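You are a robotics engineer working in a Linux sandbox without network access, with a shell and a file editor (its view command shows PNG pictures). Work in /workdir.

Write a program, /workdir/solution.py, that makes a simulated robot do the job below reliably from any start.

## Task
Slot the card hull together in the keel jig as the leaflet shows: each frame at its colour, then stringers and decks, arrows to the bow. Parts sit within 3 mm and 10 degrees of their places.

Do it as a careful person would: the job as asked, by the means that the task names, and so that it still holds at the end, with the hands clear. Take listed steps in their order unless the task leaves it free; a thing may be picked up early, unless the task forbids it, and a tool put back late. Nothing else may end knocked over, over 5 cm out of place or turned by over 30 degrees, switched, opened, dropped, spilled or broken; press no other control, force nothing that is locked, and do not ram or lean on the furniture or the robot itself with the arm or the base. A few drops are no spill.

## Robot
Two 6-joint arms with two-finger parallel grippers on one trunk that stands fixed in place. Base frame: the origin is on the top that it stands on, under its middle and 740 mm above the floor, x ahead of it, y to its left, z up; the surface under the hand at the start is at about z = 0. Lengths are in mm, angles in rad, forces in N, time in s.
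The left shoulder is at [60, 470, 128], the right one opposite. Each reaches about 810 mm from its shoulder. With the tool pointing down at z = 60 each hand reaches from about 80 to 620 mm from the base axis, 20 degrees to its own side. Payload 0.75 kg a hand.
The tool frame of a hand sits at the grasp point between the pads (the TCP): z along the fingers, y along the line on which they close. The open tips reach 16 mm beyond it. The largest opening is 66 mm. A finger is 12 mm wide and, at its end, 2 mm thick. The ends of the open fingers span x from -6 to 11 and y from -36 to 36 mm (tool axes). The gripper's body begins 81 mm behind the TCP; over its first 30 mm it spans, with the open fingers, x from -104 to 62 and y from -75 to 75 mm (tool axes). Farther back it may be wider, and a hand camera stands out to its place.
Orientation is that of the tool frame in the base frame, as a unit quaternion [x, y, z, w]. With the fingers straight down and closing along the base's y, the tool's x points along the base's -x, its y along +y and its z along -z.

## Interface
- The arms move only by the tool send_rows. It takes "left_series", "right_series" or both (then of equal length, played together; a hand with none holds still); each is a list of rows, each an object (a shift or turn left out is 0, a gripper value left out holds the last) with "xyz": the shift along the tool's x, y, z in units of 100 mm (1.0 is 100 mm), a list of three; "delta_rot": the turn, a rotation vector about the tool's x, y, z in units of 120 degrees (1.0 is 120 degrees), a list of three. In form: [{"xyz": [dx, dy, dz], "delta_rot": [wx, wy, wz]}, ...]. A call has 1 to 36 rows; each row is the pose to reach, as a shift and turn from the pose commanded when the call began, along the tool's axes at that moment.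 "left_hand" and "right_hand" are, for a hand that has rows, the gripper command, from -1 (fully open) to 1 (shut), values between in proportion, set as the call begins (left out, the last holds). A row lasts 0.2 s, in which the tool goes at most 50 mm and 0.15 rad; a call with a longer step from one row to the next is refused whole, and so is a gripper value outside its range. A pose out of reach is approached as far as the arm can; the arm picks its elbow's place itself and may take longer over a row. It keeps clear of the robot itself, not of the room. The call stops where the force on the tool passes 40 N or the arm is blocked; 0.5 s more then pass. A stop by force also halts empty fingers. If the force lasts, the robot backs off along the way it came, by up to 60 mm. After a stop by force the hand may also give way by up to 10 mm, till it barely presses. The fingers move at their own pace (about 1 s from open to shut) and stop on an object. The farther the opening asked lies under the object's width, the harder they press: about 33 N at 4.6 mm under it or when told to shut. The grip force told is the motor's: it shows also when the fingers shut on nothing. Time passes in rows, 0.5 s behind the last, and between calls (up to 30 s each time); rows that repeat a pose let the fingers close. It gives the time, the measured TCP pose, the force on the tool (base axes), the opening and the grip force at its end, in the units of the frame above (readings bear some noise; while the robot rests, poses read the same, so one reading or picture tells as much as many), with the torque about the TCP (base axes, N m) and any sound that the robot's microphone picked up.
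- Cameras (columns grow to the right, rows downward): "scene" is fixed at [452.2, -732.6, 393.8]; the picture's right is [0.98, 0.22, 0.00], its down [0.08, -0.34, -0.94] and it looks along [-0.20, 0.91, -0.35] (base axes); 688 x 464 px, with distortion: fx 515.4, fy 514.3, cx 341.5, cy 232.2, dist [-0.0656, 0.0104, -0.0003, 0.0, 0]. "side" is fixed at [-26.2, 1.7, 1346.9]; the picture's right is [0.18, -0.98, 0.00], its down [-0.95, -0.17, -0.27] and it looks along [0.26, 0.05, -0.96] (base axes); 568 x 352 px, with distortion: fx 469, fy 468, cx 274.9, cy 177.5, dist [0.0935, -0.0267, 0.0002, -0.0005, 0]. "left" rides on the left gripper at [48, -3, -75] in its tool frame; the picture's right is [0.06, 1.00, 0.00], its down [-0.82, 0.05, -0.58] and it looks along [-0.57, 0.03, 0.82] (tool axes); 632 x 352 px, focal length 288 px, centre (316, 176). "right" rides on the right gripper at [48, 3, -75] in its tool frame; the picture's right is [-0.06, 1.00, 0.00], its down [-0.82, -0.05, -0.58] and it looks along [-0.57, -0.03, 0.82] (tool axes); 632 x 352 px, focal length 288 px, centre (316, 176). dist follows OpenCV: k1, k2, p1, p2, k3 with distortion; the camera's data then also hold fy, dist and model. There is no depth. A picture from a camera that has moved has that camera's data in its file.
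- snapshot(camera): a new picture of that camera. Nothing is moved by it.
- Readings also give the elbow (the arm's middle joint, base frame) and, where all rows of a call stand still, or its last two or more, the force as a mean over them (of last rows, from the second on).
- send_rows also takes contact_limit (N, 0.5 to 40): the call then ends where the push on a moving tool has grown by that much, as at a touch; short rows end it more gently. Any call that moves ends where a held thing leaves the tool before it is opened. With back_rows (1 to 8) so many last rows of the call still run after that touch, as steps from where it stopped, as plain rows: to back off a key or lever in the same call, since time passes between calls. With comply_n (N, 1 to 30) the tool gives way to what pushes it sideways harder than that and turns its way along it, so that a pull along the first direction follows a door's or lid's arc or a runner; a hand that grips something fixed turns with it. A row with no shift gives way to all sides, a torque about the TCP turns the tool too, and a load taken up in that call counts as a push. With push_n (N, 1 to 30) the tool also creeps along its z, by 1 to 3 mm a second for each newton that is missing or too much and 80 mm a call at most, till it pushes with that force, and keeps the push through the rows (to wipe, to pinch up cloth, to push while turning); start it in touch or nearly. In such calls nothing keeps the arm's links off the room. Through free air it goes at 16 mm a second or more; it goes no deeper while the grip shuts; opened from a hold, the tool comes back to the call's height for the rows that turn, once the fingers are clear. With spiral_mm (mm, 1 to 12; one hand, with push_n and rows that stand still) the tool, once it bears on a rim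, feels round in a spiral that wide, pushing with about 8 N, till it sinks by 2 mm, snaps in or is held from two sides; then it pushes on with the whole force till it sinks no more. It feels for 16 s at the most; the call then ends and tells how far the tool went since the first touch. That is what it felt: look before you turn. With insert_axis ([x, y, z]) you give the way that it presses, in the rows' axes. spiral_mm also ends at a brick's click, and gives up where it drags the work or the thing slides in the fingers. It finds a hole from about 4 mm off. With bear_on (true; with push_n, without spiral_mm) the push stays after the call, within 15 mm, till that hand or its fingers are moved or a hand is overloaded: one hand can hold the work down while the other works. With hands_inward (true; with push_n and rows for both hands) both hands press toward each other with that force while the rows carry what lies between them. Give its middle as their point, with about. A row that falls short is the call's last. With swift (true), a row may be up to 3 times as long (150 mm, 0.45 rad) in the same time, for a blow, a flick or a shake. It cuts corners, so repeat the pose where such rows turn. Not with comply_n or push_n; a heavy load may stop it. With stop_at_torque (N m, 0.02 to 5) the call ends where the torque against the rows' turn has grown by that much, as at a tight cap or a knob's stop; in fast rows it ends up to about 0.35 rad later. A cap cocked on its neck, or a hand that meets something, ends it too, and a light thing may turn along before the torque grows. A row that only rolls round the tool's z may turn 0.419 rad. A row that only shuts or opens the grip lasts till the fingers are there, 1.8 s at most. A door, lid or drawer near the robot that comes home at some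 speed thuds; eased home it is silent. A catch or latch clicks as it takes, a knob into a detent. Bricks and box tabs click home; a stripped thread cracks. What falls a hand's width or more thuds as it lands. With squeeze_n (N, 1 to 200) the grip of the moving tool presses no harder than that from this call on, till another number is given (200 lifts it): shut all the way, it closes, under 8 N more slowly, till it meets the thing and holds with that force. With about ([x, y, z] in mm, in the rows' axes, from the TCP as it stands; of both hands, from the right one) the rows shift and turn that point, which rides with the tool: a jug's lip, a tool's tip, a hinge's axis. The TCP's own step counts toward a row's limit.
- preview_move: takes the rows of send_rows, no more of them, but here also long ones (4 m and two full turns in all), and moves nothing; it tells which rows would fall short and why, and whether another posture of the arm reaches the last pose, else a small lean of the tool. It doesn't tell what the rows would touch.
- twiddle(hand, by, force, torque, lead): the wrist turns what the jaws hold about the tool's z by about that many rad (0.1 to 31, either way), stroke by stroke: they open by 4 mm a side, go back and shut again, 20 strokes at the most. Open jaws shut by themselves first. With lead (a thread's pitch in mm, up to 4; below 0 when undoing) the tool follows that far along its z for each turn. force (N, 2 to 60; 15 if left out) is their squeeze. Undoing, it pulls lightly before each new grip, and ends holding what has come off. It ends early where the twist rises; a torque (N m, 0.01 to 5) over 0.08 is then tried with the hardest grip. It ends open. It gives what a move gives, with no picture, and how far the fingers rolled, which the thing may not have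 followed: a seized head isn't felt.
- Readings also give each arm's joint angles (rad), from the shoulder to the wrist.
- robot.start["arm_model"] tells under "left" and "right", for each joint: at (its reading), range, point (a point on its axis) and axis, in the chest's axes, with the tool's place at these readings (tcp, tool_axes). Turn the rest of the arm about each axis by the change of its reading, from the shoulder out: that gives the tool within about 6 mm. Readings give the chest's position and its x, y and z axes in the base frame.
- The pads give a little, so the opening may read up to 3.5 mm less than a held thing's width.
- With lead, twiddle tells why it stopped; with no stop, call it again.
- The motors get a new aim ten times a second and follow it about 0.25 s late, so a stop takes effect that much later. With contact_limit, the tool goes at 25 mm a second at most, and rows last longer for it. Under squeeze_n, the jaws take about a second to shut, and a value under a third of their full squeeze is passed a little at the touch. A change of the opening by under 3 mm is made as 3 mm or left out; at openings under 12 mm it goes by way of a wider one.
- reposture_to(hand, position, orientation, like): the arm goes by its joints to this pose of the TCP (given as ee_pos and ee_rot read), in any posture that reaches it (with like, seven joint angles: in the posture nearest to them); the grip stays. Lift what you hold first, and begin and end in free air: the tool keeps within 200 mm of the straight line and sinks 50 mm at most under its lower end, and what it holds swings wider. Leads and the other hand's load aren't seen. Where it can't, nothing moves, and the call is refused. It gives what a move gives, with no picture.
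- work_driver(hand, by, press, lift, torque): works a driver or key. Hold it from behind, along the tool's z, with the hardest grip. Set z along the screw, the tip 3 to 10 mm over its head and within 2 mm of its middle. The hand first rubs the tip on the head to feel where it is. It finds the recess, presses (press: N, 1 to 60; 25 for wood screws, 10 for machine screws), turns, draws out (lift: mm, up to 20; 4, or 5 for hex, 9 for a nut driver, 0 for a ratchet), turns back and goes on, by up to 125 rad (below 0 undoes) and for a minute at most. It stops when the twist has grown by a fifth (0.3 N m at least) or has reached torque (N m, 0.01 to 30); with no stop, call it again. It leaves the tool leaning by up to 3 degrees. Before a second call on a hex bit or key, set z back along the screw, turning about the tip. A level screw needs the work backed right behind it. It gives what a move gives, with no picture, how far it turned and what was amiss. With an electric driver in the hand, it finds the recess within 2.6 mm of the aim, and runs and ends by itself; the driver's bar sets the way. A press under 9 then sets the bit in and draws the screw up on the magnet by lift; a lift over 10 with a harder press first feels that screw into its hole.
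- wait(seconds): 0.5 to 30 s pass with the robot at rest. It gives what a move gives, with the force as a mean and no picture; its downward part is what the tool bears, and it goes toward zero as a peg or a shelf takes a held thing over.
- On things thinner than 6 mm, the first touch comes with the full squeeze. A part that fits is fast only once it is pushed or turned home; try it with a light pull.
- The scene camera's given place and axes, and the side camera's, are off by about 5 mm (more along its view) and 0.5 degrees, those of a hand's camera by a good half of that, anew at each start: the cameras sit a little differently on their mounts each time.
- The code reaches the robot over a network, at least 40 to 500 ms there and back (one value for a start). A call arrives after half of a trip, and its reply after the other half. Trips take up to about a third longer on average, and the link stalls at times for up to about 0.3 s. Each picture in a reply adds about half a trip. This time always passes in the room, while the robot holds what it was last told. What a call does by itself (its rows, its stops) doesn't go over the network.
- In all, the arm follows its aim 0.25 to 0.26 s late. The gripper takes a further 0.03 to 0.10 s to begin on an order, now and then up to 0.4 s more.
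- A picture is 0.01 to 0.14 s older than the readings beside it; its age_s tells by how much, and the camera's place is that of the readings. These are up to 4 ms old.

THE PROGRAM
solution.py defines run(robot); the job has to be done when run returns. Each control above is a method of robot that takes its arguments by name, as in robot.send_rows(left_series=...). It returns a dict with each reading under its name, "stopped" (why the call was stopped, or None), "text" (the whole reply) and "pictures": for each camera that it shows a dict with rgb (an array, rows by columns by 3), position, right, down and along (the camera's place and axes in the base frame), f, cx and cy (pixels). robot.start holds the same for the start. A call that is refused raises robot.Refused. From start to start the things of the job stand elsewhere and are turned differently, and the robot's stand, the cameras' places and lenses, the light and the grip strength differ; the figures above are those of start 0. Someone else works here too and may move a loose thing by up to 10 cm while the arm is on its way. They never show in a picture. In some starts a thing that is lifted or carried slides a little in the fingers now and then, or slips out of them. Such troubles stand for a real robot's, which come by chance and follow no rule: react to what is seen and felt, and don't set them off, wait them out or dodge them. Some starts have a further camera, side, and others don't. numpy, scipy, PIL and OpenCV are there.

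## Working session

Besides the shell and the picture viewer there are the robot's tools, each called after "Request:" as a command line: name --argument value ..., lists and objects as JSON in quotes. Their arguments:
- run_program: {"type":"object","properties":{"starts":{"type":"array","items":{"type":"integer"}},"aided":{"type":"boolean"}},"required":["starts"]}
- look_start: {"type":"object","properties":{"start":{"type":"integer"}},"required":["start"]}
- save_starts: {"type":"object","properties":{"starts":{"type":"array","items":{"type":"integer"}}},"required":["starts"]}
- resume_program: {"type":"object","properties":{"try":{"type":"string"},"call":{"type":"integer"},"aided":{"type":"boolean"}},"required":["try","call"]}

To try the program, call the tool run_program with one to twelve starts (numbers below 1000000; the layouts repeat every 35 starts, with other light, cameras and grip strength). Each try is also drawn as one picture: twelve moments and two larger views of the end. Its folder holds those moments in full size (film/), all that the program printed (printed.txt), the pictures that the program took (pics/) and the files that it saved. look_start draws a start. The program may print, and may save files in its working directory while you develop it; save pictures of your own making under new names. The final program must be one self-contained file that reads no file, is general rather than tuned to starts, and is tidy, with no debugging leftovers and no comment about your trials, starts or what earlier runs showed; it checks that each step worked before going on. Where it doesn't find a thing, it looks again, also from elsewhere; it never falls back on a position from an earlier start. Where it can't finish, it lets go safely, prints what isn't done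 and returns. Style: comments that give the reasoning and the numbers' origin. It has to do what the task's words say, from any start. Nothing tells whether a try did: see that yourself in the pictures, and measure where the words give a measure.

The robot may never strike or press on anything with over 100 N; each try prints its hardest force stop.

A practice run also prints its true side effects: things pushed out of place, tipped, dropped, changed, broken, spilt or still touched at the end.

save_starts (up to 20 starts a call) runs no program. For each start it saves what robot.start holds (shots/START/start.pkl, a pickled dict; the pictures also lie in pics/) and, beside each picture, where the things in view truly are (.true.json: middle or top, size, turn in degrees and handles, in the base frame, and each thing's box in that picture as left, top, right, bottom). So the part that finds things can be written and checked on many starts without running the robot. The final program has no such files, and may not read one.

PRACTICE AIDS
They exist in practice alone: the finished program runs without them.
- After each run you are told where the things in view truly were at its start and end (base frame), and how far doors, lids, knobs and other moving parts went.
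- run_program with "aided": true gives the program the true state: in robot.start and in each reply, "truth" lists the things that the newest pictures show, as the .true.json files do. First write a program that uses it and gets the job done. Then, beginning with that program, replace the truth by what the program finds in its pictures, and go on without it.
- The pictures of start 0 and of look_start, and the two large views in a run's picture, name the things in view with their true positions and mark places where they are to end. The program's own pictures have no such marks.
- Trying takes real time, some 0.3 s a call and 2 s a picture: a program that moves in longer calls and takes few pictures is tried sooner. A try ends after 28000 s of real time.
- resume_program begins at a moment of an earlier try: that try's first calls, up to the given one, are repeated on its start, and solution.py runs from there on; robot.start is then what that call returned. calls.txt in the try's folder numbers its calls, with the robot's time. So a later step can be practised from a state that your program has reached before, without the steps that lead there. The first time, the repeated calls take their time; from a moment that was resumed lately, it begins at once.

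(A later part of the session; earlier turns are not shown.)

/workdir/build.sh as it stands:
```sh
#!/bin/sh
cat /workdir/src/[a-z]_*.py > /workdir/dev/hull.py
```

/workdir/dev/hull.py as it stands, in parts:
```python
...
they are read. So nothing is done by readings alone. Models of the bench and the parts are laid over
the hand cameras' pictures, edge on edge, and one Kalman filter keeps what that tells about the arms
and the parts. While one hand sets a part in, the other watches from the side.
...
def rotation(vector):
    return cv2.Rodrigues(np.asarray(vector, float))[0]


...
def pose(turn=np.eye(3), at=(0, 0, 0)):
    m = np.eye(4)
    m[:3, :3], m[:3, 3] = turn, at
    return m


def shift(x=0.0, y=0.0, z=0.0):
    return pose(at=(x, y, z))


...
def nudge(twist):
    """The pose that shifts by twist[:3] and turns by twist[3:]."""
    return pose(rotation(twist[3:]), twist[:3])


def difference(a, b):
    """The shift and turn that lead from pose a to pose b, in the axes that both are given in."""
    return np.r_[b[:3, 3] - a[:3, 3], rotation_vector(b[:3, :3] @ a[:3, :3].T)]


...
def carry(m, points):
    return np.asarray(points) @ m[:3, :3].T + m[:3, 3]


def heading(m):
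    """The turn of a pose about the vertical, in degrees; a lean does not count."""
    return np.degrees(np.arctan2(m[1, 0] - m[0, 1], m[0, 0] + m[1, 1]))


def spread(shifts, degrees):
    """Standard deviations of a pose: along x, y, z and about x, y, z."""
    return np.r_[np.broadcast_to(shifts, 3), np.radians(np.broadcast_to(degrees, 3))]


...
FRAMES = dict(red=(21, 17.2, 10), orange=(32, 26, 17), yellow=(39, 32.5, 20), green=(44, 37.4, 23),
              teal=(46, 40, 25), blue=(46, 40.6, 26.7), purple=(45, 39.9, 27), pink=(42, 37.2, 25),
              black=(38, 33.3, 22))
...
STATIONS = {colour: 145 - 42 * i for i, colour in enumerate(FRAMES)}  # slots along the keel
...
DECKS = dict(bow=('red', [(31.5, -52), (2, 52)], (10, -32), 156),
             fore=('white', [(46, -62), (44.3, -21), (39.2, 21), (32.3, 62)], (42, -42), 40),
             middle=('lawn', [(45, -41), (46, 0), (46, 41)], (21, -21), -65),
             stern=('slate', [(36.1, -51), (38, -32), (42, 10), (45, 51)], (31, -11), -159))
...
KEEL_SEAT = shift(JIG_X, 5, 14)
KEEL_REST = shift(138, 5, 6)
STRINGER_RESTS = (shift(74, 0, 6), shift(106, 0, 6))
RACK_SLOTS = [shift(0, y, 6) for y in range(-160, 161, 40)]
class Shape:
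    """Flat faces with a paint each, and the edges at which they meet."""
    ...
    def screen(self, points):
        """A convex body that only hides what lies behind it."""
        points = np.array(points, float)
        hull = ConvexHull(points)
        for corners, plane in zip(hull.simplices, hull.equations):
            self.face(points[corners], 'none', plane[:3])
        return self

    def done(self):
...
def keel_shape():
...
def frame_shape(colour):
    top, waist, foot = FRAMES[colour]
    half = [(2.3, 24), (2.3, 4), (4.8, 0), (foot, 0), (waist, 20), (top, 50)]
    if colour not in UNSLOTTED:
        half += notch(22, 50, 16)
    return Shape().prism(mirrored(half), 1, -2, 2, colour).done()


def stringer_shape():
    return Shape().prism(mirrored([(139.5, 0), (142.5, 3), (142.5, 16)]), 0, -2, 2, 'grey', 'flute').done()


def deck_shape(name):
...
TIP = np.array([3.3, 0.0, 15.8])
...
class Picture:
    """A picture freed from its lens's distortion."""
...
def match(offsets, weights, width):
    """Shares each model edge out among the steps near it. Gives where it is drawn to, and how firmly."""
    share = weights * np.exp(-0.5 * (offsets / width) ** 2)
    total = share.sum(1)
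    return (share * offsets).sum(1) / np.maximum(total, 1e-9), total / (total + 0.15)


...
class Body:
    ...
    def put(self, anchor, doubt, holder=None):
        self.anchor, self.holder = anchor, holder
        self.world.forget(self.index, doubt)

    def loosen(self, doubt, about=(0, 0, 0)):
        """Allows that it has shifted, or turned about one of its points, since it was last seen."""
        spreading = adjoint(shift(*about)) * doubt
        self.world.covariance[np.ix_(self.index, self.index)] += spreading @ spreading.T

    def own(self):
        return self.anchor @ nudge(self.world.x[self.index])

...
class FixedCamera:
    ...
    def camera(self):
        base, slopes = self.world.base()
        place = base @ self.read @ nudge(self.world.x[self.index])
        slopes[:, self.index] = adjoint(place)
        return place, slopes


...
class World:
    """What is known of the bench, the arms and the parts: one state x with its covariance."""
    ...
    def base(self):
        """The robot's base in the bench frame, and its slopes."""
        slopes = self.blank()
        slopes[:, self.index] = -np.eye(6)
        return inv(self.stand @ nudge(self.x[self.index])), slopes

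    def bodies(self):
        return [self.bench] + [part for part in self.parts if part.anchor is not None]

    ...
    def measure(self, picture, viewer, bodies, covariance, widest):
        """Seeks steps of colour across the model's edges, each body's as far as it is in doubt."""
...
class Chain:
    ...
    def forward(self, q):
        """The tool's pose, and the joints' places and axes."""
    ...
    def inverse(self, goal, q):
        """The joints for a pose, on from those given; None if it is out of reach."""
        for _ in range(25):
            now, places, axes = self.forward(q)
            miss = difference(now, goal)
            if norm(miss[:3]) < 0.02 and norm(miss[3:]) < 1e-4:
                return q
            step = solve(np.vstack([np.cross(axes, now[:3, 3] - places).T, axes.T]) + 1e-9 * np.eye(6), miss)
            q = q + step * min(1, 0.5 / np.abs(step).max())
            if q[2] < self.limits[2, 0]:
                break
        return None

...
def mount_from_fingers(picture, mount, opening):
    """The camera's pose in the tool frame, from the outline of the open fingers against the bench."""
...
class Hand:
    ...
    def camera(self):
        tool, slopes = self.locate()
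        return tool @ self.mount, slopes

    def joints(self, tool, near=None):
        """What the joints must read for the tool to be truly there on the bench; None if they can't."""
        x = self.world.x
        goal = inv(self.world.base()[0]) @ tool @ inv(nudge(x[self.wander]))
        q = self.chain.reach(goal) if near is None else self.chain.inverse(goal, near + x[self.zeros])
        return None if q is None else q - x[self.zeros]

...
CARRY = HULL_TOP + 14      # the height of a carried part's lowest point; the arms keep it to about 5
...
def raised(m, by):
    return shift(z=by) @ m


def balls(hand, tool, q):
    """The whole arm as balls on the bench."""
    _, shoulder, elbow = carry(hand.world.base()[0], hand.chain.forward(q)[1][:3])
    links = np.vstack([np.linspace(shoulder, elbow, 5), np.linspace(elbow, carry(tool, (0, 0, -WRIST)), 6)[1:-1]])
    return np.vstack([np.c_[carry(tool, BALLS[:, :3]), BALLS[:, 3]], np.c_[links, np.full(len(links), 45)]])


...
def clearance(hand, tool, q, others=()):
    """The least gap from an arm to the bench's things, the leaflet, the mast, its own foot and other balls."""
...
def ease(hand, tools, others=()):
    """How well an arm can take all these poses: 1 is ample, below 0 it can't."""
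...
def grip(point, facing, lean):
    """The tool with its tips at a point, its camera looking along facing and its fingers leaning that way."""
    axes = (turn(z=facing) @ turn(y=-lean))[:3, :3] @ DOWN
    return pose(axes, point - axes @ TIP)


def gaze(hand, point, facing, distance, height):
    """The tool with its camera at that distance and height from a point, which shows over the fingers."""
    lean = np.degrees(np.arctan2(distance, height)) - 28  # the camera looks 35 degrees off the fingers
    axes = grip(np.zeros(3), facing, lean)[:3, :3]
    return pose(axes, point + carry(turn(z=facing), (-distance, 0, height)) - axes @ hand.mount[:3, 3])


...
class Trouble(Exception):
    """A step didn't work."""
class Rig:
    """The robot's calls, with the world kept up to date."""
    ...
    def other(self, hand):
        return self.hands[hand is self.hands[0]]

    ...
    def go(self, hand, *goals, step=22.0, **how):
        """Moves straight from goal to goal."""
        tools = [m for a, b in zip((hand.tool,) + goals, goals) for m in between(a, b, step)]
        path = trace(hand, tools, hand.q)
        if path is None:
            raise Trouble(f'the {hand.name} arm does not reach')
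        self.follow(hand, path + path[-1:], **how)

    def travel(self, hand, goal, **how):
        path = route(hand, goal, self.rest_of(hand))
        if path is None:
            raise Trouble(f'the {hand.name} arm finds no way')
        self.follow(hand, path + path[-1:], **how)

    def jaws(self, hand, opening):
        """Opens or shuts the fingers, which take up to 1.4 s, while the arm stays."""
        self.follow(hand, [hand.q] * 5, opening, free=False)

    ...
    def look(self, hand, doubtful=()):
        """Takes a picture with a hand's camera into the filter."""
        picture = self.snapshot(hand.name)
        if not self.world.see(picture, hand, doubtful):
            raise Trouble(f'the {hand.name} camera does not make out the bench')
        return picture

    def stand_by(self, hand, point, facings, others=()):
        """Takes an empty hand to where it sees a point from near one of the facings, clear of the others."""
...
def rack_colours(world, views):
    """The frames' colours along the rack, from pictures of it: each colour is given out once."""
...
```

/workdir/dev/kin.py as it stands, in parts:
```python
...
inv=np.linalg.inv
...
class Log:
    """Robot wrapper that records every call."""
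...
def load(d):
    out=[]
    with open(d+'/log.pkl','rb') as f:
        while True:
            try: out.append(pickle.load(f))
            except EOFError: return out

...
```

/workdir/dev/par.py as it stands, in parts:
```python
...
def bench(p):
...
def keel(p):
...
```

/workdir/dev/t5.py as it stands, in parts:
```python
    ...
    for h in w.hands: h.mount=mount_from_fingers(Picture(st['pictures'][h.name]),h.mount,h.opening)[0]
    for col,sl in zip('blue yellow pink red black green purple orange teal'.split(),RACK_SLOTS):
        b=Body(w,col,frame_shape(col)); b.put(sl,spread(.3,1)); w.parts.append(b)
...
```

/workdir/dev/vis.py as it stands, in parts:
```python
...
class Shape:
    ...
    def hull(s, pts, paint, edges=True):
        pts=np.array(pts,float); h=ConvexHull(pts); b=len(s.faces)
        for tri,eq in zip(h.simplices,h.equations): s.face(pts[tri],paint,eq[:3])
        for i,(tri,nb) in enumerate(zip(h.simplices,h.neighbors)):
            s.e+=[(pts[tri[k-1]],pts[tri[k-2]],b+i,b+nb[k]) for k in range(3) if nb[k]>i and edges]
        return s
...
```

```bash
cd /workdir; cat > src/i_parts.py <<'E'


# ---------------------------------------------------------------- the parts

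SNUG = spread((0.3, 0.3, 0.1), (1, 1, 1))  # how a part stands in its slot in the rack


class Part(Body):
    """A part with what the hands must know of it.

    seat     its place in the keel's axes
    entry    the height over the seat at which it starts to meet its slots
    across   its axis along which the fingers close; width is what they then hold
    keys     the points that have to be in line for it to go in
    grips    the tool's poses in its axes, each with a merit from 0 to 1
    facings  the directions from which the other hand best watches it go in
    """

    def __init__(self, world, name, shape, seat, entry, across, width, keys, grips, facings):
        super().__init__(world, name, shape)
        self.seat, self.entry, self.across, self.width = seat, entry, across, width
        self.keys, self.grips, self.facings = np.array(keys, float), grips, facings
        world.parts.append(self)


def kit(world):
    """The parts in the leaflet's order."""
    def grips(points, facings, leans, best_lean):
        return [(grip(np.array(point, float), facing, lean), 1 - abs(lean - best_lean) / 100 - abs(point[1]) / 400)
                for point in points for facing in facings for lean in leans]

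    # Keel and stringers are taken between two slots; the keel low down, so that it can't swing.
    parts = [Part(world, 'keel', keel_shape(), np.eye(4), 18, 0, 4, [(0, -205, 0), (0, 174, 0)],
                  grips([(0, y, 32) for y in (-86, -44, -2, 40, 82, 124)], (90, -90), range(0, 31, 10), 0), (45, -45))]
    # A frame is taken 10 deep and beside its middle, where the tips don't meet the keel and its tabs.
    for colour, y in STATIONS.items():
        parts.append(Part(world, colour + ' frame', frame_shape(colour), shift(0, y, 2), 28, 1, 4, [(0, 0, 0), (0, 0, 24)],
                          grips([(-13, 0, 40)], (0,), range(15, 36, 5), 20), (90, -90)))
    for name, x in (('far', 22), ('near', -22)):
        parts.append(Part(world, name + ' stringer', stringer_shape(), shift(x, -44, 36), 16, 0, 4, [(0, -140, 0), (0, 140, 0)],
                          grips([(0, y, 8) for y in (-42, 0, 42)], (90, -90), range(0, 31, 10), 0), (45, -45)))
    # A deck is taken by its knob, across the keel: then the camera sees one of its slots.
    for name, (_, _, slots, y) in DECKS.items():
        parts.append(Part(world, name + ' deck', deck_shape(name), shift(0, y, 52), 8, 0, 24, [(0, s, 0) for s in slots],
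                          grips([(0, np.mean(slots), 8.5)], (90, -90), range(-30, 31, 10), 0), (90, -90)))
    return parts
E
cat > src/j_job.py <<'E'


# ---------------------------------------------------------------- the job

def gap(part, goal):
    """How far the part's key points are beside those of a goal, and how far over them."""
    miss = carry(part.place, part.keys) - carry(goal, part.keys)
    return norm(miss[:, :2], axis=1).max(), miss[:, 2].max()


def carried(place, grasp=np.eye(4)):
    """The tool that holds a part by a grasp straight over a place, at the height for carrying."""
    return raised(place @ grasp, CARRY - place[2, 3])


class Job(Rig):
    def __init__(self, robot):
        super().__init__(robot)
        self.parts = kit(self.world)
        self.keel, self.frames, self.stringers, self.decks = self.parts[0], self.parts[1:10], self.parts[10:12], self.parts[12:]

    def seat(self, part):
        return KEEL_SEAT if part is self.keel else self.keel.place @ part.seat

    def begin(self):
        """Finds the cameras' mounts, the bench, and what stands in the rack and the rests."""
        world, pictures = self.world, {name: Picture(data) for name, data in self.robot.start['pictures'].items()}
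        for hand in self.hands:
            hand.mount = mount_from_fingers(pictures[hand.name], hand.mount, hand.opening)[0]
        self.keel.put(KEEL_REST, spread((0.3, 3, 0.1), (0.1, 1, 0.1)))
        shapes = [frame.shape for frame in self.frames]
        for frame, slot in zip(self.frames, RACK_SLOTS):  # as yet they only hide what is behind them
            frame.shape = Shape().screen(frame_shape('blue').corners).done()
            frame.put(slot, SNUG)
        views = [(pictures[hand.name], hand) for hand in self.hands]
        for picture, viewer in [(pictures['scene'], FixedCamera(world, pictures['scene']))] + views:
            world.see(picture, viewer, far=True)
        for frame, shape in zip(self.frames, shapes):
            frame.shape, frame.anchor = shape, None
        colours = rack_colours(world, views)
        for colour, frame in zip(FRAMES, self.frames):
            frame.put(RACK_SLOTS[colours.index(colour)], SNUG)
        for stringer, rest in zip(self.stringers, STRINGER_RESTS):
            stringer.rest = rest[2, 3]
            stringer.put(rest, spread((0.3, 5, 0.1), (0.1, 1, 0.1)))

    def plan(self, part, places, hands=None):
        """The hand and the grasp that best suit all the places, and how well."""
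        options = []
        for hand, (grasp, merit) in itertools.product(hands or self.hands, part.grips):
            tools = [tool for place in places for tool in (place @ grasp, carried(place, grasp))]
            room = ease(hand, tools)
            options.append((min(room, 0.7) + merit if room > 0 else room, hand, grasp))
        return max(options, key=lambda option: option[0])

    def clear_the_way(self, hand, tools, point, facings):
        """Sends the other hand to watch a point from where it is clear of this hand at all those poses."""
        self.stand_by(self.other(hand), point, facings, [balls(hand, tool, hand.joints(tool)) for tool in tools])

    def pick(self, hand, part, grasp):
        over = raised(part.place @ grasp, CARRY - carry(part.place @ grasp, TIP)[2])
        self.travel(hand, over, opening=part.width + 32)
        part.loosen(spread((1.5, 1.5, 0), (0, 0, 1)))
        self.look(hand, [part])
        if part.support < 0.4:
            raise Trouble(f'the {part.name} is not where it was')
        self.go(hand, raised(part.place @ grasp, 25), part.place @ grasp, step=12)
        self.look(hand)
        for _ in range(3):
            miss = inv(part.place @ grasp) @ hand.tool
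            if abs(miss[1, 3]) < 0.7 and norm(miss[:3, 3]) < 1.5:
                break
            self.go(hand, part.place @ grasp)
        held = inv(hand.tool) @ part.place
        self.jaws(hand, 0)
        if abs(hand.opening - part.width + 1.5) > 3:
            raise Trouble(f'the fingers did not close on the {part.name}')
        # The pads set the part square between them; in their plane it stays as it was.
        normal = held[:3, part.across] * np.sign(held[1, part.across])
        held = shift(*TIP) @ pose(rotation(np.cross(normal, (0, 1, 0)))) @ shift(*-TIP) @ held
        held[1, 3] = 0
        part.put(held, spread(0.3, 0.3), hand)
        part.loosen(spread(0, 1), carry(inv(held), TIP))
        self.go(hand, raised(hand.tool, 25), step=8, free=False)
        self.go(hand, raised(hand.tool, CARRY - part.place[2, 3]), step=15)

    def watch(self, hand, part, slack):
        """Looks at a held part with both cameras. slack is how far it may have slid, in mm and degrees."""
        part.loosen(spread(slack, slack), carry(inv(part.own()), TIP))
        self.look(hand, [part])
        self.look(self.other(hand), [part])

    def bring(self, hand, part, goal, **how):
        self.go(hand, goal @ inv(part.own()), **how)

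    def set_in(self, hand, part):
        for attempt in range(3):
            self.bring(hand, part, raised(self.seat(part), part.entry + 4), step=10)
            self.watch(hand, part, 0.3)
            for _ in range(5):
                if gap(part, self.seat(part))[0] < (0.7 if part.entry > 10 else 0.4):
                    break
                self.bring(hand, part, raised(self.seat(part), part.entry + 4))
            self.go(hand, raised(hand.tool, -10), step=3, free=False)
            for _ in range(2):
                left = gap(part, self.seat(part))[1]
                self.go(hand, raised(hand.tool, -left - 2), step=4, free=False)
            self.watch(hand, part, 1)
            if gap(part, self.seat(part))[1] < 1.5:
                return
            self.go(hand, raised(hand.tool, part.entry + 4 - gap(part, self.seat(part))[1]), step=6, free=False)
        raise Trouble(f'the {part.name} does not go in')

    def let_go(self, hand, part):
        place = part.place
        self.jaws(hand, part.width + 12)
        part.put(place, spread(1, 1.5))
        self.go(hand, raised(hand.tool, 15), raised(hand.tool, CARRY - carry(hand.tool, TIP)[2] + 10), step=12)

    def fit_in(self, part):
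        seat = self.seat(part)
        merit, hand, grasp = self.plan(part, [part.place, seat])
        if merit < 0:
            raise Trouble(f'no arm reaches the {part.name} and its place')
        tools = [part.place @ grasp, carried(part.place, grasp), carried(seat, grasp), seat @ grasp]
        self.clear_the_way(hand, tools, seat[:3, 3] + (0, 0, 30), part.facings)
        self.pick(hand, part, grasp)
        self.travel(hand, carried(self.seat(part), inv(part.own())))
        self.watch(hand, part, 3)
        self.set_in(hand, part)
        self.let_go(hand, part)
        self.look(hand, [part])
        self.look(self.other(hand), [part])

    def run(self):
        self.begin()
        for part in self.parts[:12]:
            self.fit_in(part)


def run(robot):
    Job(robot).run()
E
./build.sh
cat > dev/wrap.py <<'E'
"""Development wrapper: logs, overlays."""
import sys, time, pickle, os, traceback, importlib.util
import numpy as np, cv2
from kin import Log
np.set_printoptions(suppress=True, linewidth=220, precision=1)
def overlay(H,picture,world,viewer,sc=2):
    found=world.measure(picture,viewer,world.bodies(),world.covariance,3)
    im=cv2.resize(np.ascontiguousarray(picture.rgb[:,:,::-1]),None,fx=sc,fy=sc,interpolation=cv2.INTER_CUBIC)
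    for f in found:
        r,w=H.match(f['offsets'],f['weights'],0.8)
        for p,n,k in zip(f['pixels'],f['normals'],w):
            c=(0,255,0) if k>0.5 else (255,0,255)
            t=np.array([n[1],-n[0]])*1.2; a=((p+t+0.5)*sc-0.5)*16; b=((p-t+0.5)*sc-0.5)*16
            cv2.line(im,tuple(a.astype(int)),tuple(b.astype(int)),c,1,cv2.LINE_AA,4)
    return im
def d6(H,a,b):
    d=H.difference(a,b); return np.r_[d[:3],np.degrees(d[3:])]
def instrument(H, save=True):
    S=dict(t=0,n=0,pic=0,truth=None)
    call0=H.Rig.call
    def call(self,control,**k):
        r=call0(self,control,**k); S['t']=r['time']; S['n']+=1; S['r']=r
        if r['stopped'] or 'out of reach' in r['text']: print('   !!',control,r['stopped'],'|',r['text'][-400:].replace('\n',' / '))
        for line in r['text'].split('\n'):
            if 'sound' in line or 'thud' in line or 'click' in line: print('   !!',line)
        return r
    H.Rig.call=call
    follow0=H.Rig.follow
    def follow(self,hand,path,*a,**k):
        w=self.world; want=w.base()[0]@hand.chain.forward(path[-1]+w.x[hand.zeros])[0]@H.nudge(w.x[hand.wander]); t0=hand.tool
        try: follow0(self,hand,path,*a,**k)
        finally:
            print(f"  {S['t']:6.1f} c{S['n']+S['pic']} {hand.name[0]} {len(path):2} to {want[:3,3]} miss {d6(H,want,hand.tool)} open {hand.opening} F {np.round(S['r'][hand.name+'_force'])}")
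    H.Rig.follow=follow
    snap0=H.Rig.snapshot
    def snapshot(self,name):
        S['pic']+=1; return snap0(self,name)
    H.Rig.snapshot=snapshot
    see0=H.World.see
    def see(self,picture,viewer,doubtful=(),far=False):
        before=viewer.camera()[0]; B=[(b,b.own()) for b in self.bodies() if b in doubtful or b.holder]; t0=time.process_time()
        ok=see0(self,picture,viewer,doubtful,far); name=getattr(viewer,'name','fixed')
        msg=f"      see {S['pic']:03} {name[0]} {ok} {self.bench.support:.2f}/{self.bench.points} {time.process_time()-t0:.1f}s"
        if name!='fixed': msg+=f" tool {d6(H,before@H.inv(viewer.mount),viewer.tool)}"
        for b,o in B:
            msg+=f" | {b.name} {b.support:.2f}/{b.points} by {d6(H,np.eye(4),H.inv(o)@b.own())}"
            if 'job' in S and hasattr(b,'seat'):
                d=d6(H,S['job'].seat(b),b.place)
                msg+=f" off {d}" if np.linalg.norm(d[:2])<30 else f" at {b.place[:3,3]} {H.heading(b.place):.0f}"
        print(msg)
        if save:
            os.makedirs('ov',exist_ok=True); cv2.imwrite(f"ov/{S['pic']:03}_{name}.jpg",overlay(H,picture,self,viewer),[1,85])
        return ok
    H.World.see=see
    for name in ('pick','set_in','let_go','fit_in','locate','set_down','press'):
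        if hasattr(H.Job,name):
            def mk(f,name):
                def g(self,*a,**k):
                    S['job']=self
                    print(name.upper(),*[getattr(x,'name','') for x in a],*[f"grasp {H.carry(x,H.TIP)} z {x[:3,2].round(2).tolist()}" for x in a if isinstance(x,np.ndarray) and x.shape==(4,4)],flush=True)
                    return f(self,*a,**k)
                return g
            setattr(H.Job,name,mk(getattr(H.Job,name),name))
    init0=H.Trouble.__init__
    def init(self,*a): print('TROUBLE',*a); init0(self,*a)
    H.Trouble.__init__=init
    return S
def main(H,robot):
    instrument(H); t0=time.time(); c0=time.process_time()
    try: H.run(Log(robot))
    except Exception: traceback.print_exc(file=sys.stdout)
    print('real',time.time()-t0,'cpu',time.process_time()-c0)
E
cat > mkdev.sh <<'E'
#!/bin/sh
# solution.py = the program + a logging wrapper (development only)
/workdir/build.sh
{ cat /workdir/dev/hull.py; cat <<'X'


import sys, types; sys.path.insert(0, '/workdir/dev'); import wrap; cv2.setNumThreads(1)
_H = types.SimpleNamespace(**globals())
def run(robot): wrap.main(_H, robot)
X
} > /workdir/solution.py
E
chmod +x mkdev.sh; ./mkdev.sh
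cat > dev/t6.py <<'E'
# planning only: which hand/grasp for each part in the six bench positions
from hull import *; import pickle,time
np.set_printoptions(suppress=True,linewidth=220,precision=1)
class R: start=pickle.load(open('../shots/0/start.pkl','rb'))
for bx in(335,385):
  for by in(20,70,120):
    J=Job(R); w=J.world; w.stand=shift(bx,by); print('bench',bx,by)
    cols='blue yellow pink red black green purple orange teal'.split()
    J.keel.put(KEEL_REST,SNUG)
    for c,f in zip(FRAMES,J.frames): f.put(RACK_SLOTS[cols.index(c)],SNUG)
    for f,r in zip(J.stringers,STRINGER_RESTS): f.put(r,SNUG)
    for p in J.parts[:12]:
        t0=time.time(); seat=KEEL_SEAT@p.seat; m,h,g=J.plan(p,[p.place,seat])
        tools=[p.place@g,carried(p.place,g),carried(seat,g),seat@g]
        if m<0: print('  ',p.name,'NONE',m); continue
        o=J.other(h); others=[balls(h,t,h.joints(t)) for t in tools]; pt=seat[:3,3]+(0,0,30); best=None
        views=[((f+off,d,hh),gaze(o,pt,f+off,d,hh),d/300+abs(off)/90+hh/600) for f in p.facings for off in(0,20,-20,40,-40) for d in(190,230,280,340,420) for hh in(120,170)]
        for k,t,_ in sorted(views,key=lambda v:v[2]):
            if t[2,3]>CARRY+25 and ease(o,[t],others)>0.5: best=k; break
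        print(f'   {p.name:14}{h.name:6} m {m:.2f} ease {ease(h,tools):.2f} at {carry(g,TIP)} lean {np.degrees(np.arccos(-g[2,2])):.0f} elbow {min(h.joints(t)[2] for t in tools):.2f} view {best} {time.time()-t0:.1f}')
E
cd dev; python3 t6.py
```

```text
bench 335 20
   keel          left   m 1.01 ease 0.21 at [ 0. 40. 32.] lean 10 elbow 0.63 view (45, 230, 120) 0.3
   red frame     left   m 1.70 ease 0.95 at [-13.   0.  40.] lean 20 elbow 0.94 view (70, 340, 120) 0.2
   orange frame  left   m 1.70 ease 0.95 at [-13.   0.  40.] lean 20 elbow 1.75 view (90, 280, 120) 0.1
   yellow frame  right  m 1.53 ease 0.58 at [-13.   0.  40.] lean 25 elbow 0.62 view (-90, 230, 120) 0.1
   green frame   left   m 1.70 ease 0.95 at [-13.   0.  40.] lean 20 elbow 1.42 view (90, 280, 120) 0.1
   teal frame    left   m 1.70 ease 0.95 at [-13.   0.  40.] lean 20 elbow 1.30 view (90, 280, 120) 0.1
   blue frame    right  m 1.70 ease 0.95 at [-13.   0.  40.] lean 20 elbow 1.50 view (-90, 280, 120) 0.1
   purple frame  left   m 1.63 ease 0.68 at [-13.   0.  40.] lean 25 elbow 0.68 view (90, 230, 120) 0.1
   pink frame    right  m 1.70 ease 0.95 at [-13.   0.  40.] lean 20 elbow 1.42 view (-90, 280, 120) 0.1
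   black frame   right  m 1.70 ease 0.95 at [-13.   0.  40.] lean 20 elbow 0.94 view (-70, 340, 120) 0.1
   far stringer  left   m 1.59 ease 0.79 at [ 0. 42.  8.] lean 0 elbow 0.93 view (45, 190, 120) 0.1
   near stringer left   m 1.50 ease 0.60 at [ 0. 42.  8.] lean 0 elbow 0.65 view (45, 230, 120) 0.1
bench 335 70
   keel          left   m 1.11 ease 0.21 at [ 0. 40. 32.] lean 0 elbow 0.77 view (65, 230, 120) 0.3
   red frame     left   m 1.70 ease 0.95 at [-13.   0.  40.] lean 20 elbow 1.27 view (90, 420, 120) 0.2
   orange frame  left   m 1.70 ease 0.95 at [-13.   0.  40.] lean 20 elbow 1.91 view (90, 280, 120) 0.1
   yellow frame  left   m 1.65 ease 0.75 at [-13.   0.  40.] lean 25 elbow 0.75 view (70, 340, 120) 0.2
   green frame   left   m 1.70 ease 0.95 at [-13.   0.  40.] lean 20 elbow 1.63 view (90, 280, 120) 0.1
   teal frame    left   m 1.70 ease 0.95 at [-13.   0.  40.] lean 20 elbow 1.56 view (90, 280, 120) 0.1
   blue frame    right  m 1.70 ease 0.95 at [-13.   0.  40.] lean 20 elbow 1.23 view (-90, 280, 120) 0.1
   purple frame  left   m 1.70 ease 0.95 at [-13.   0.  40.] lean 20 elbow 1.09 view (90, 280, 120) 0.1
   pink frame    left   m 1.70 ease 0.75 at [-13.   0.  40.] lean 20 elbow 0.72 view (90, 280, 120) 0.1
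   black frame   right  m 1.44 ease 0.54 at [-13.   0.  40.] lean 30 elbow 0.61 view (-90, 420, 120) 0.1
   far stringer  left   m 1.70 ease 0.79 at [0. 0. 8.] lean 0 elbow 0.98 view (45, 230, 120) 0.2
   near stringer left   m 1.60 ease 0.60 at [0. 0. 8.] lean 0 elbow 0.73 view (45, 280, 120) 0.2
bench 335 120
   keel          left   m 1.21 ease 0.21 at [ 0. -2. 32.] lean 0 elbow 0.83 view (65, 230, 170) 0.4
   red frame     left   m 1.70 ease 0.95 at [-13.   0.  40.] lean 20 elbow 1.51 view (90, 420, 120) 0.3
   orange frame  left   m 1.70 ease 0.95 at [-13.   0.  40.] lean 20 elbow 2.06 view (90, 280, 120) 0.1
   yellow frame  left   m 1.70 ease 0.95 at [-13.   0.  40.] lean 20 elbow 1.09 view (70, 340, 120) 0.3
   green frame   left   m 1.70 ease 0.95 at [-13.   0.  40.] lean 20 elbow 1.82 view (90, 280, 120) 0.1
   teal frame    left   m 1.70 ease 0.95 at [-13.   0.  40.] lean 20 elbow 1.77 view (90, 280, 120) 0.1
   blue frame    left   m 1.70 ease 0.82 at [-13.   0.  40.] lean 20 elbow 0.76 view (90, 340, 120) 0.2
   purple frame  left   m 1.70 ease 0.95 at [-13.   0.  40.] lean 20 elbow 1.39 view (90, 280, 120) 0.1
   pink frame    left   m 1.70 ease 0.95 at [-13.   0.  40.] lean 20 elbow 1.14 view (90, 280, 120) 0.1
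   black frame   left   m 1.70 ease 0.89 at [-13.   0.  40.] lean 20 elbow 0.81 view (90, 280, 120) 0.1
   far stringer  left   m 1.70 ease 0.79 at [0. 0. 8.] lean 0 elbow 1.24 view (65, 230, 120) 0.2
   near stringer left   m 1.60 ease 0.60 at [0. 0. 8.] lean 0 elbow 1.09 view (65, 230, 120) 0.2
bench 385 20
   keel          left   m 0.90 ease 0.21 at [  0. 124.  32.] lean 0 elbow 0.50 view (45, 190, 120) 0.2
   red frame     left   m 1.70 ease 0.80 at [-13.   0.  40.] lean 20 elbow 0.75 view (90, 420, 120) 0.3
   orange frame  left   m 1.70 ease 0.95 at [-13.   0.  40.] lean 20 elbow 1.63 view (90, 280, 120) 0.1
   yellow frame  right  m 1.44 ease 0.54 at [-13.   0.  40.] lean 30 elbow 0.59 view (-90, 230, 120) 0.1
   green frame   left   m 1.70 ease 0.95 at [-13.   0.  40.] lean 20 elbow 1.29 view (90, 280, 120) 0.1
   teal frame    left   m 1.70 ease 0.95 at [-13.   0.  40.] lean 20 elbow 1.24 view (90, 280, 120) 0.1
   blue frame    right  m 1.70 ease 0.95 at [-13.   0.  40.] lean 20 elbow 1.44 view (-90, 280, 120) 0.1
   purple frame  left   m 1.45 ease 0.50 at [-13.   0.  40.] lean 25 elbow 0.57 view (90, 230, 120) 0.1
   pink frame    right  m 1.70 ease 0.95 at [-13.   0.  40.] lean 20 elbow 1.29 view (-90, 280, 120) 0.1
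   black frame   right  m 1.70 ease 0.79 at [-13.   0.  40.] lean 20 elbow 0.75 view (-90, 420, 120) 0.1
   far stringer  left   m 1.33 ease 0.44 at [ 0. 42.  8.] lean 0 elbow 0.53 view (45, 190, 120) 0.1
   near stringer left   m 1.18 ease 0.39 at [ 0. 42.  8.] lean 10 elbow 0.50 view (45, 230, 120) 0.1
bench 385 70
   keel          left   m 1.01 ease 0.21 at [ 0. 40. 32.] lean 10 elbow 0.48 view (45, 230, 120) 0.3
   red frame     left   m 1.70 ease 0.95 at [-13.   0.  40.] lean 20 elbow 1.13 view (70, 340, 120) 0.3
   orange frame  left   m 1.70 ease 0.95 at [-13.   0.  40.] lean 20 elbow 1.80 view (90, 280, 120) 0.1
   yellow frame  left   m 1.44 ease 0.54 at [-13.   0.  40.] lean 30 elbow 0.65 view (90, 420, 120) 0.3
   green frame   left   m 1.70 ease 0.95 at [-13.   0.  40.] lean 20 elbow 1.51 view (90, 280, 120) 0.1
   teal frame    left   m 1.70 ease 0.95 at [-13.   0.  40.] lean 20 elbow 1.50 view (90, 280, 120) 0.1
   blue frame    right  m 1.70 ease 0.95 at [-13.   0.  40.] lean 20 elbow 1.17 view (-90, 280, 120) 0.1
   purple frame  left   m 1.70 ease 0.95 at [-13.   0.  40.] lean 20 elbow 1.02 view (90, 280, 120) 0.1
   pink frame    right  m 1.70 ease 0.95 at [-13.   0.  40.] lean 20 elbow 1.00 view (-90, 280, 120) 0.1
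   black frame   right  m 1.17 ease 0.32 at [-13.   0.  40.] lean 35 elbow 0.47 view (-90, 420, 120) 0.1
   far stringer  left   m 1.59 ease 0.79 at [ 0. 42.  8.] lean 0 elbow 0.94 view (45, 190, 120) 0.1
   near stringer left   m 1.50 ease 0.60 at [ 0. 42.  8.] lean 0 elbow 0.69 view (45, 190, 120) 0.1
bench 385 120
   keel          left   m 1.11 ease 0.21 at [ 0. 40. 32.] lean 0 elbow 0.65 view (65, 230, 120) 0.5
   red frame     left   m 1.70 ease 0.95 at [-13.   0.  40.] lean 20 elbow 1.39 view (70, 340, 120) 0.3
   orange frame  left   m 1.70 ease 0.95 at [-13.   0.  40.] lean 20 elbow 1.94 view (90, 280, 120) 0.1
   yellow frame  left   m 1.70 ease 0.95 at [-13.   0.  40.] lean 20 elbow 0.92 view (90, 420, 120) 0.3
   green frame   left   m 1.70 ease 0.95 at [-13.   0.  40.] lean 20 elbow 1.70 view (90, 280, 120) 0.1
   teal frame    left   m 1.70 ease 0.95 at [-13.   0.  40.] lean 20 elbow 1.72 view (90, 280, 120) 0.1
   blue frame    right  m 1.70 ease 0.83 at [-13.   0.  40.] lean 20 elbow 0.77 view (-90, 280, 120) 0.1
   purple frame  left   m 1.70 ease 0.95 at [-13.   0.  40.] lean 20 elbow 1.33 view (90, 280, 120) 0.1
   pink frame    left   m 1.70 ease 0.95 at [-13.   0.  40.] lean 20 elbow 1.07 view (90, 280, 120) 0.1
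   black frame   left   m 1.70 ease 0.72 at [-13.   0.  40.] lean 20 elbow 0.70 view (90, 280, 120) 0.1
   far stringer  left   m 1.70 ease 0.79 at [0. 0. 8.] lean 0 elbow 0.98 view (45, 230, 120) 0.2
   near stringer left   m 1.60 ease 0.60 at [0. 0. 8.] lean 0 elbow 0.75 view (65, 230, 120) 0.3
```

```bash
cd /workdir; python3 - <<'E'
p='src/j_job.py'; s=open(p).read()
s=s.replace('''    def clear_the_way(self, hand, tools, point, facings):
        """Sends the other hand to watch a point from where it is clear of this hand at all those poses."""
        self.stand_by(self.other(hand), point, facings, [balls(hand, tool, hand.joints(tool)) for tool in tools])
''','''    def clear_the_way(self, hand, tools, part, anyway=False):
        """Has the other hand watch a part's seat from where it is clear of this hand at all those poses."""
        other, taken = self.other(hand), [balls(hand, tool, hand.joints(tool)) for tool in tools]
        if anyway or clearance(other, other.tool, other.q, taken) < 30:
            self.stand_by(other, self.seat(part)[:3, 3] + (0, 0, 30), part.facings, taken)
''')
s=s.replace("self.clear_the_way(hand, tools, seat[:3, 3] + (0, 0, 30), part.facings)","self.clear_the_way(hand, tools, part)")
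s=s.replace('''        self.watch(hand, part, 3)
''','''        self.clear_the_way(hand, tools[2:], part, anyway=True)
        self.watch(hand, part, 3)
''')
open(p,'w').write(s)
E
./mkdev.sh
```

```text
(no output)
```

Request:
run_program --starts '[0,13,5]'

```text
start 0: the program ran to its end; ended at 374 s after 283 calls; force stops 1, the hardest at 42 N; side effects: hf frame8 is still touched; picture: runs/006_start0/film.png
truly, at the start (base frame, mm): keel middle [523.0, 75.0, 36.0], turned -90.0 degrees; red frame middle [385.0, 30.0, 31.0], turned -90.0 degrees; orange frame middle [385.0, 190.0, 31.0], turned -90.0 degrees; yellow frame middle [385.0, -50.0, 31.0], turned -90.0 degrees; green frame middle [385.0, 110.0, 31.0], turned -90.0 degrees; teal frame middle [385.0, 230.0, 31.0], turned -90.0 degrees; blue frame middle [385.0, -90.0, 31.0], turned -90.0 degrees; purple frame middle [385.0, 150.0, 31.0], turned -90.0 degrees; pink frame middle [385.0, -10.0, 31.0], turned -90.0 degrees; black frame middle [385.0, 70.0, 31.0], turned -90.0 degrees; stringer middle [459.0, 70.0, 14.0], turned -90.0 degrees; stringer middle [491.0, 63.0, 14.0], turned -90.0 degrees; bow deck middle [378.0, -201.0, 10.0], turned -116.0 degrees; fore deck middle [395.0, 367.0, 10.0], turned 103.0 degrees; middle deck middle [161.0, -228.0, 10.0], turned 58.0 degrees; stern deck middle [110.0, 288.0, 10.0], turned 93.0 degrees
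truly, at the end (base frame, mm): keel middle [268.0, 76.0, 44.0], turned -90.0 degrees; red frame middle [268.0, 221.0, 41.0], turned -90.0 degrees; orange frame middle [268.0, 179.0, 41.0], turned -90.0 degrees; yellow frame middle [268.0, 137.0, 41.0], turned -90.0 degrees; green frame middle [268.0, 95.0, 41.0], turned -90.0 degrees; teal frame middle [268.0, 53.0, 41.0], turned -89.0 degrees; blue frame middle [268.0, 11.0, 41.0], turned -90.0 degrees; purple frame middle [268.0, -31.0, 41.0], turned -90.0 degrees; pink frame middle [268.0, -73.0, 41.0], turned -90.0 degrees; black frame middle [269.0, -115.0, 63.0], turned -91.0 degrees; stringer middle [459.0, 70.0, 14.0], turned -90.0 degrees; stringer middle [491.0, 63.0, 14.0], turned -90.0 degrees; bow deck middle [378.0, -201.0, 10.0], turned -116.0 degrees; fore deck middle [395.0, 367.0, 10.0], turned 103.0 degrees; middle deck middle [161.0, -228.0, 10.0], turned 58.0 degrees; stern deck middle [110.0, 288.0, 10.0], turned 93.0 degrees
-0.3 -0. ] open 2.7 F [2. 8. 1.]
   370.0 c281 r  2 to [-137.  -186.2  102.8] miss [-0.4  1.  -0.   0.2  0.1 -0.1] open 2.7 F [ -3. -13.   1.]
   371.7 c282 r  5 to [-137.4 -185.2   92.8] miss [ 0.8  0.6  2.   0.2 -0.3  0.1] open 2.7 F [-2.  1. 10.]
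   !! send_rows stopped in row 8 (right hand): the force on the tool passed its limit at 42 N (the readings are from after the stop); the commanded pose is now the measured one | t_elbow: [78.0, -360.2, 412.9] / right joints allow a turn about the tool's z of: [1.222, -4.712] / chest position: [-0.2, -0.2, 128.0] / chest axes: [[1.0, 0.0, 0.0001], [0.0, 1.0, 0.0], [-0.0001, 0.0, 1.0]] / stops so far: 1, the hardest at 42 N / stopped in row 8 (right hand): the force on the tool passed its limit at 42 N (the readings are from after the stop); the commanded pose is now the measured one
TROUBLE the right arm stopped: stopped in row 8 (right hand): the force on the tool passed its limit at 42 N (the readings are from after the stop); the commanded pose is now the measured one
   374.1 c283 r  8 to [-136.6 -184.6   68.7] miss [ 2.3 -0.6 22.4  1.5 -1.8 -0.5] open 2.9 F [-2. -2.  2.]
Traceback (most recent call last):
  File "/workdir/dev/wrap.py", line 70, in main
    try: H.run(Log(robot))
         ~~~~~^^^^^^^^^^^^
  File "solution.py", line 1360, in run
    Job(robot).run()
    ~~~~~~~~~~~~~~^^
  File "solution.py", line 1356, in run
    self.fit_in(part)
    ~~~~~~~~~~~^^^^^^
  File "/workdir/dev/wrap.py", line 61, in g
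    return f(self,*a,**k)
  File "solution.py", line 1348, in fit_in
    self.set_in(hand, part)
    ~~~~~~~~~~~^^^^^^^^^^^^
  File "/workdir/dev/wrap.py", line 61, in g
    return f(self,*a,**k)
  File "solution.py", line 1324, in set_in
    self.go(hand, raised(hand.tool, -left - 2), step=4, free=False)
    ~~~~~~~^^^^^^^^^^^^^^^^^^^^^^^^^^^^^^^^^^^^^^^^^^^^^^^^^^^^^^^^
  File "solution.py", line 1046, in go
    self.follow(hand, path + path[-1:], **how)
    ~~~~~~~~~~~^^^^^^^^^^^^^^^^^^^^^^^^^^^^^^^
  File "/workdir/dev/wrap.py", line 31, in follow
    try: follow0(self,hand,path,*a,**k)
         ~~~~~~~^^^^^^^^^^^^^^^^^^^^^^^
  File "solution.py", line 1035, in follow
    raise Trouble(f'the {hand.name} arm stopped: {reply["stopped"] or "out of reach"}')
<run_path>.Trouble: the right arm stopped: stopped in row 8 (right hand): the force on the tool passed its limit at 42 N (the readings are from after the stop); the commanded pose is now the measured one
real 517.7821831703186 cpu 25.789905569

start 13: the program ran to its end; ended at 15 s after 8 calls; force stops 0; side effects: hf keel is still touched; picture: runs/006_start13/film.png
truly, at the start (base frame, mm): keel middle [473.0, 75.0, 36.0], turned -90.0 degrees; red frame middle [335.0, 30.0, 31.0], turned -90.0 degrees; orange frame middle [335.0, 190.0, 31.0], turned -90.0 degrees; yellow frame middle [335.0, -50.0, 31.0], turned -90.0 degrees; green frame middle [335.0, 110.0, 31.0], turned -90.0 degrees; teal frame middle [335.0, 230.0, 31.0], turned -90.0 degrees; blue frame middle [335.0, -90.0, 31.0], turned -90.0 degrees; purple frame middle [335.0, 150.0, 31.0], turned -90.0 degrees; pink frame middle [335.0, -10.0, 31.0], turned -90.0 degrees; black frame middle [335.0, 70.0, 31.0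], turned -90.0 degrees; stringer middle [409.0, 70.0, 14.0], turned -90.0 degrees; stringer middle [441.0, 70.0, 14.0], turned -90.0 degrees; bow deck middle [295.0, -247.0, 10.0], turned 78.0 degrees; fore deck middle [271.0, 407.0, 10.0], turned -32.0 degrees; middle deck middle [138.0, -271.0, 10.0], turned -72.0 degrees; stern deck middle [115.0, 129.0, 10.0], turned 46.0 degrees
truly, at the end (base frame, mm): keel middle [473.0, 75.0, 61.0], turned -90.0 degrees; red frame middle [335.0, 30.0, 31.0], turned -90.0 degrees; orange frame middle [335.0, 190.0, 31.0], turned -90.0 degrees; yellow frame middle [335.0, -50.0, 31.0], turned -90.0 degrees; green frame middle [335.0, 110.0, 31.0], turned -90.0 degrees; teal frame middle [335.0, 230.0, 31.0], turned -90.0 degrees; blue frame middle [335.0, -90.0, 31.0], turned -90.0 degrees; purple frame middle [335.0, 150.0, 31.0], turned -90.0 degrees; pink frame middle [335.0, -10.0, 31.0], turned -90.0 degrees; black frame middle [335.0, 70.0, 31.0], turned -90.0 degrees; stringer middle [409.0, 70.0, 14.0], turned -90.0 degrees; stringer middle [441.0, 70.0, 14.0], turned -90.0 degrees; bow deck middle [295.0, -247.0, 10.0], turned 78.0 degrees; fore deck middle [271.0, 407.0, 10.0], turned -32.0 degrees; middle deck middle [138.0, -271.0, 10.0], turned -72.0 degrees; stern deck middle [115.0, 129.0, 10.0], turned 46.0 degrees
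      see 000 f True 0.70/423 0.7s
      see 000 l True 0.67/550 0.7s tool [-6.3  4.8  1.2 -0.3  1.8  1.6]
      see 000 r True 0.68/288 0.6s tool [-7.7  3.6  4.2  4.9  2.1  1.3]
FIT_IN keel
PICK left keel  grasp [ 0. -2. 32.] z [0.0, 0.0, -1.0]
     8.2 c2 l 17 to [137.6   6.2 103.8] miss [ 0.6  0.8 -0.7 -0.   0.  -0.2] open 36.1 F [-22.  21.  -6.]
      see 001 l True 0.69/377 0.1s tool [-2.  -0.6 -2.1 -0.1 -0.   0. ] | keel 0.74/124 by [ 0.3 -0.   0.   0.  -0.  -0.1] at [138.4   4.9   6. ] -0
    10.5 c4 l  6 to [137.9   6.2  53.8] miss [-0.4  1.2 -3.6  0.3 -0.  -0.1] open 36.1 F [ 6. -7.  5.]
      see 002 l True 0.71/260 0.1s tool [-0.2 -0.6 -0.  -0.   0.  -0.2]
    11.9 c6 l  2 to [137.9   6.2  53.8] miss [-0.5 -0.1  1.2  0.1  0.1 -0.2] open 36.1 F [-21.  22.  -4.]
    13.6 c7 l  5 to [137.4   6.1  55. ] miss [ 0.5 -0.5  3.2  0.  -0.2  0.2] open 2.9 F [-16.  15.   1.]
    15.2 c8 l  5 to [137.9   5.6  83.2] miss [ 0.2  0.2 -1.   0.1 -0.1  0.1] open 2.9 F [-16.  16.  -6.]
TROUBLE the left arm does not reach
Traceback (most recent call last):
  File "/workdir/dev/wrap.py", line 70, in main
    try: H.run(Log(robot))
         ~~~~~^^^^^^^^^^^^
  File "solution.py", line 1360, in run
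    Job(robot).run()
    ~~~~~~~~~~~~~~^^
  File "solution.py", line 1356, in run
    self.fit_in(part)
    ~~~~~~~~~~~^^^^^^
  File "/workdir/dev/wrap.py", line 61, in g
    return f(self,*a,**k)
  File "solution.py", line 1344, in fit_in
    self.pick(hand, part, grasp)
    ~~~~~~~~~^^^^^^^^^^^^^^^^^^^
  File "/workdir/dev/wrap.py", line 61, in g
    return f(self,*a,**k)
  File "solution.py", line 1302, in pick
    self.go(hand, raised(hand.tool, CARRY - part.place[2, 3]), step=15)
    ~~~~~~~^^^^^^^^^^^^^^^^^^^^^^^^^^^^^^^^^^^^^^^^^^^^^^^^^^^^^^^^^^^^
  File "solution.py", line 1045, in go
    raise Trouble(f'the {hand.name} arm does not reach')
<run_path>.Trouble: the left arm does not reach
real 19.689988374710083 cpu 3.3459649340000004

start 5: the program ran to its end; ended at 38 s after 22 calls; force stops 1, the hardest at 46 N; side effects: hf keel is still touched; picture: runs/006_start5/film.png
truly, at the start (base frame, mm): keel middle [473.0, 75.0, 36.0], turned -90.0 degrees; red frame middle [335.0, 30.0, 31.0], turned -90.0 degrees; orange frame middle [335.0, 190.0, 31.0], turned -90.0 degrees; yellow frame middle [335.0, -50.0, 31.0], turned -90.0 degrees; green frame middle [335.0, 110.0, 31.0], turned -90.0 degrees; teal frame middle [335.0, 230.0, 31.0], turned -90.0 degrees; blue frame middle [335.0, -90.0, 31.0], turned -90.0 degrees; purple frame middle [335.0, 150.0, 31.0], turned -90.0 degrees; pink frame middle [335.0, -10.0, 31.0], turned -90.0 degrees; black frame middle [335.0, 70.0, 31.0], turned -90.0 degrees; stringer middle [409.0, 70.0, 14.0], turned -90.0 degrees; stringer middle [441.0, 70.0, 14.0], turned -90.0 degrees; bow deck middle [357.0, -222.0, 10.0], turned 157.0 degrees; fore deck middle [377.0, 471.0, 10.0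], turned -110.0 degrees; middle deck middle [153.0, -208.0, 10.0], turned -66.0 degrees; stern deck middle [149.0, 327.0, 10.0], turned 8.0 degrees
truly, at the end (base frame, mm): keel middle [224.0, 72.0, 61.0], turned -82.0 degrees; red frame middle [335.0, 30.0, 31.0], turned -90.0 degrees; orange frame middle [335.0, 190.0, 31.0], turned -90.0 degrees; yellow frame middle [335.0, -50.0, 31.0], turned -90.0 degrees; green frame middle [335.0, 110.0, 31.0], turned -90.0 degrees; teal frame middle [335.0, 230.0, 31.0], turned -90.0 degrees; blue frame middle [335.0, -90.0, 31.0], turned -90.0 degrees; purple frame middle [335.0, 150.0, 31.0], turned -90.0 degrees; pink frame middle [335.0, -10.0, 31.0], turned -90.0 degrees; black frame middle [335.0, 70.0, 31.0], turned -90.0 degrees; stringer middle [409.0, 70.0, 14.0], turned -90.0 degrees; stringer middle [441.0, 70.0, 14.0], turned -90.0 degrees; bow deck middle [357.0, -222.0, 10.0], turned 157.0 degrees; fore deck middle [377.0, 471.0, 10.0], turned -110.0 degrees; middle deck middle [153.0, -208.0, 10.0], turned -66.0 degrees; stern deck middle [149.0, 327.0, 10.0], turned 8.0 degrees
 -0.1 -0.  -0.1] open 2.7 F [ 4. -9. -3.]
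    33.4 c20 l  5 to [-118.3   49.1   72.9] miss [ 0.4 -1.1  4.3 -0.4 -0.1  0. ] open 2.7 F [ 3. -5. 20.]
    35.5 c21 l  7 to [-117.9   48.    57.2] miss [ 0.7 -2.9 15.9 -1.6 -0.7 -0. ] open 3.1 F [ 1. -3. 32.]
   !! send_rows stopped in row 7 (left hand): the force on the tool passed its limit at 46 N (the readings are from after the stop); the commanded pose is now the measured one | , 0.511] / right_elbow: [65.1, -434.0, 432.2] / left joints allow a turn about the tool's z of: [5.934, 0.0] / chest position: [0.0, -0.0, 127.9] / chest axes: [[1.0, 0.0, 0.0], [0.0, 1.0, 0.0], [0.0, 0.0, 1.0]] / stops so far: 1, the hardest at 46 N / stopped in row 7 (left hand): the force on the tool passed its limit at 46 N (the readings are from after the stop); the commanded pose is now the measured one
TROUBLE the left arm stopped: stopped in row 7 (left hand): the force on the tool passed its limit at 46 N (the readings are from after the stop); the commanded pose is now the measured one
    37.5 c22 l  7 to [-117.3   45.1   50.4] miss [ 0.3 -1.3 22.2 -1.6 -0.8  0. ] open 3.1 F [-2.  5. -3.]
Traceback (most recent call last):
  File "/workdir/dev/wrap.py", line 70, in main
    try: H.run(Log(robot))
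         ~~~~~^^^^^^^^^^^^
  File "solution.py", line 1360, in run
    Job(robot).run()
    ~~~~~~~~~~~~~~^^
  File "solution.py", line 1356, in run
    self.fit_in(part)
    ~~~~~~~~~~~^^^^^^
  File "/workdir/dev/wrap.py", line 61, in g
    return f(self,*a,**k)
  File "solution.py", line 1348, in fit_in
    self.set_in(hand, part)
    ~~~~~~~~~~~^^^^^^^^^^^^
  File "/workdir/dev/wrap.py", line 61, in g
    return f(self,*a,**k)
  File "solution.py", line 1324, in set_in
    self.go(hand, raised(hand.tool, -left - 2), step=4, free=False)
    ~~~~~~~^^^^^^^^^^^^^^^^^^^^^^^^^^^^^^^^^^^^^^^^^^^^^^^^^^^^^^^^
  File "solution.py", line 1046, in go
    self.follow(hand, path + path[-1:], **how)
    ~~~~~~~~~~~^^^^^^^^^^^^^^^^^^^^^^^^^^^^^^^
  File "/workdir/dev/wrap.py", line 31, in follow
    try: follow0(self,hand,path,*a,**k)
         ~~~~~~~^^^^^^^^^^^^^^^^^^^^^^^
  File "solution.py", line 1035, in follow
    raise Trouble(f'the {hand.name} arm stopped: {reply["stopped"] or "out of reach"}')
<run_path>.Trouble: the left arm stopped: stopped in row 7 (left hand): the force on the tool passed its limit at 46 N (the readings are from after the stop); the commanded pose is now the measured one
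real 49.232319355010986 cpu 4.489766651
```

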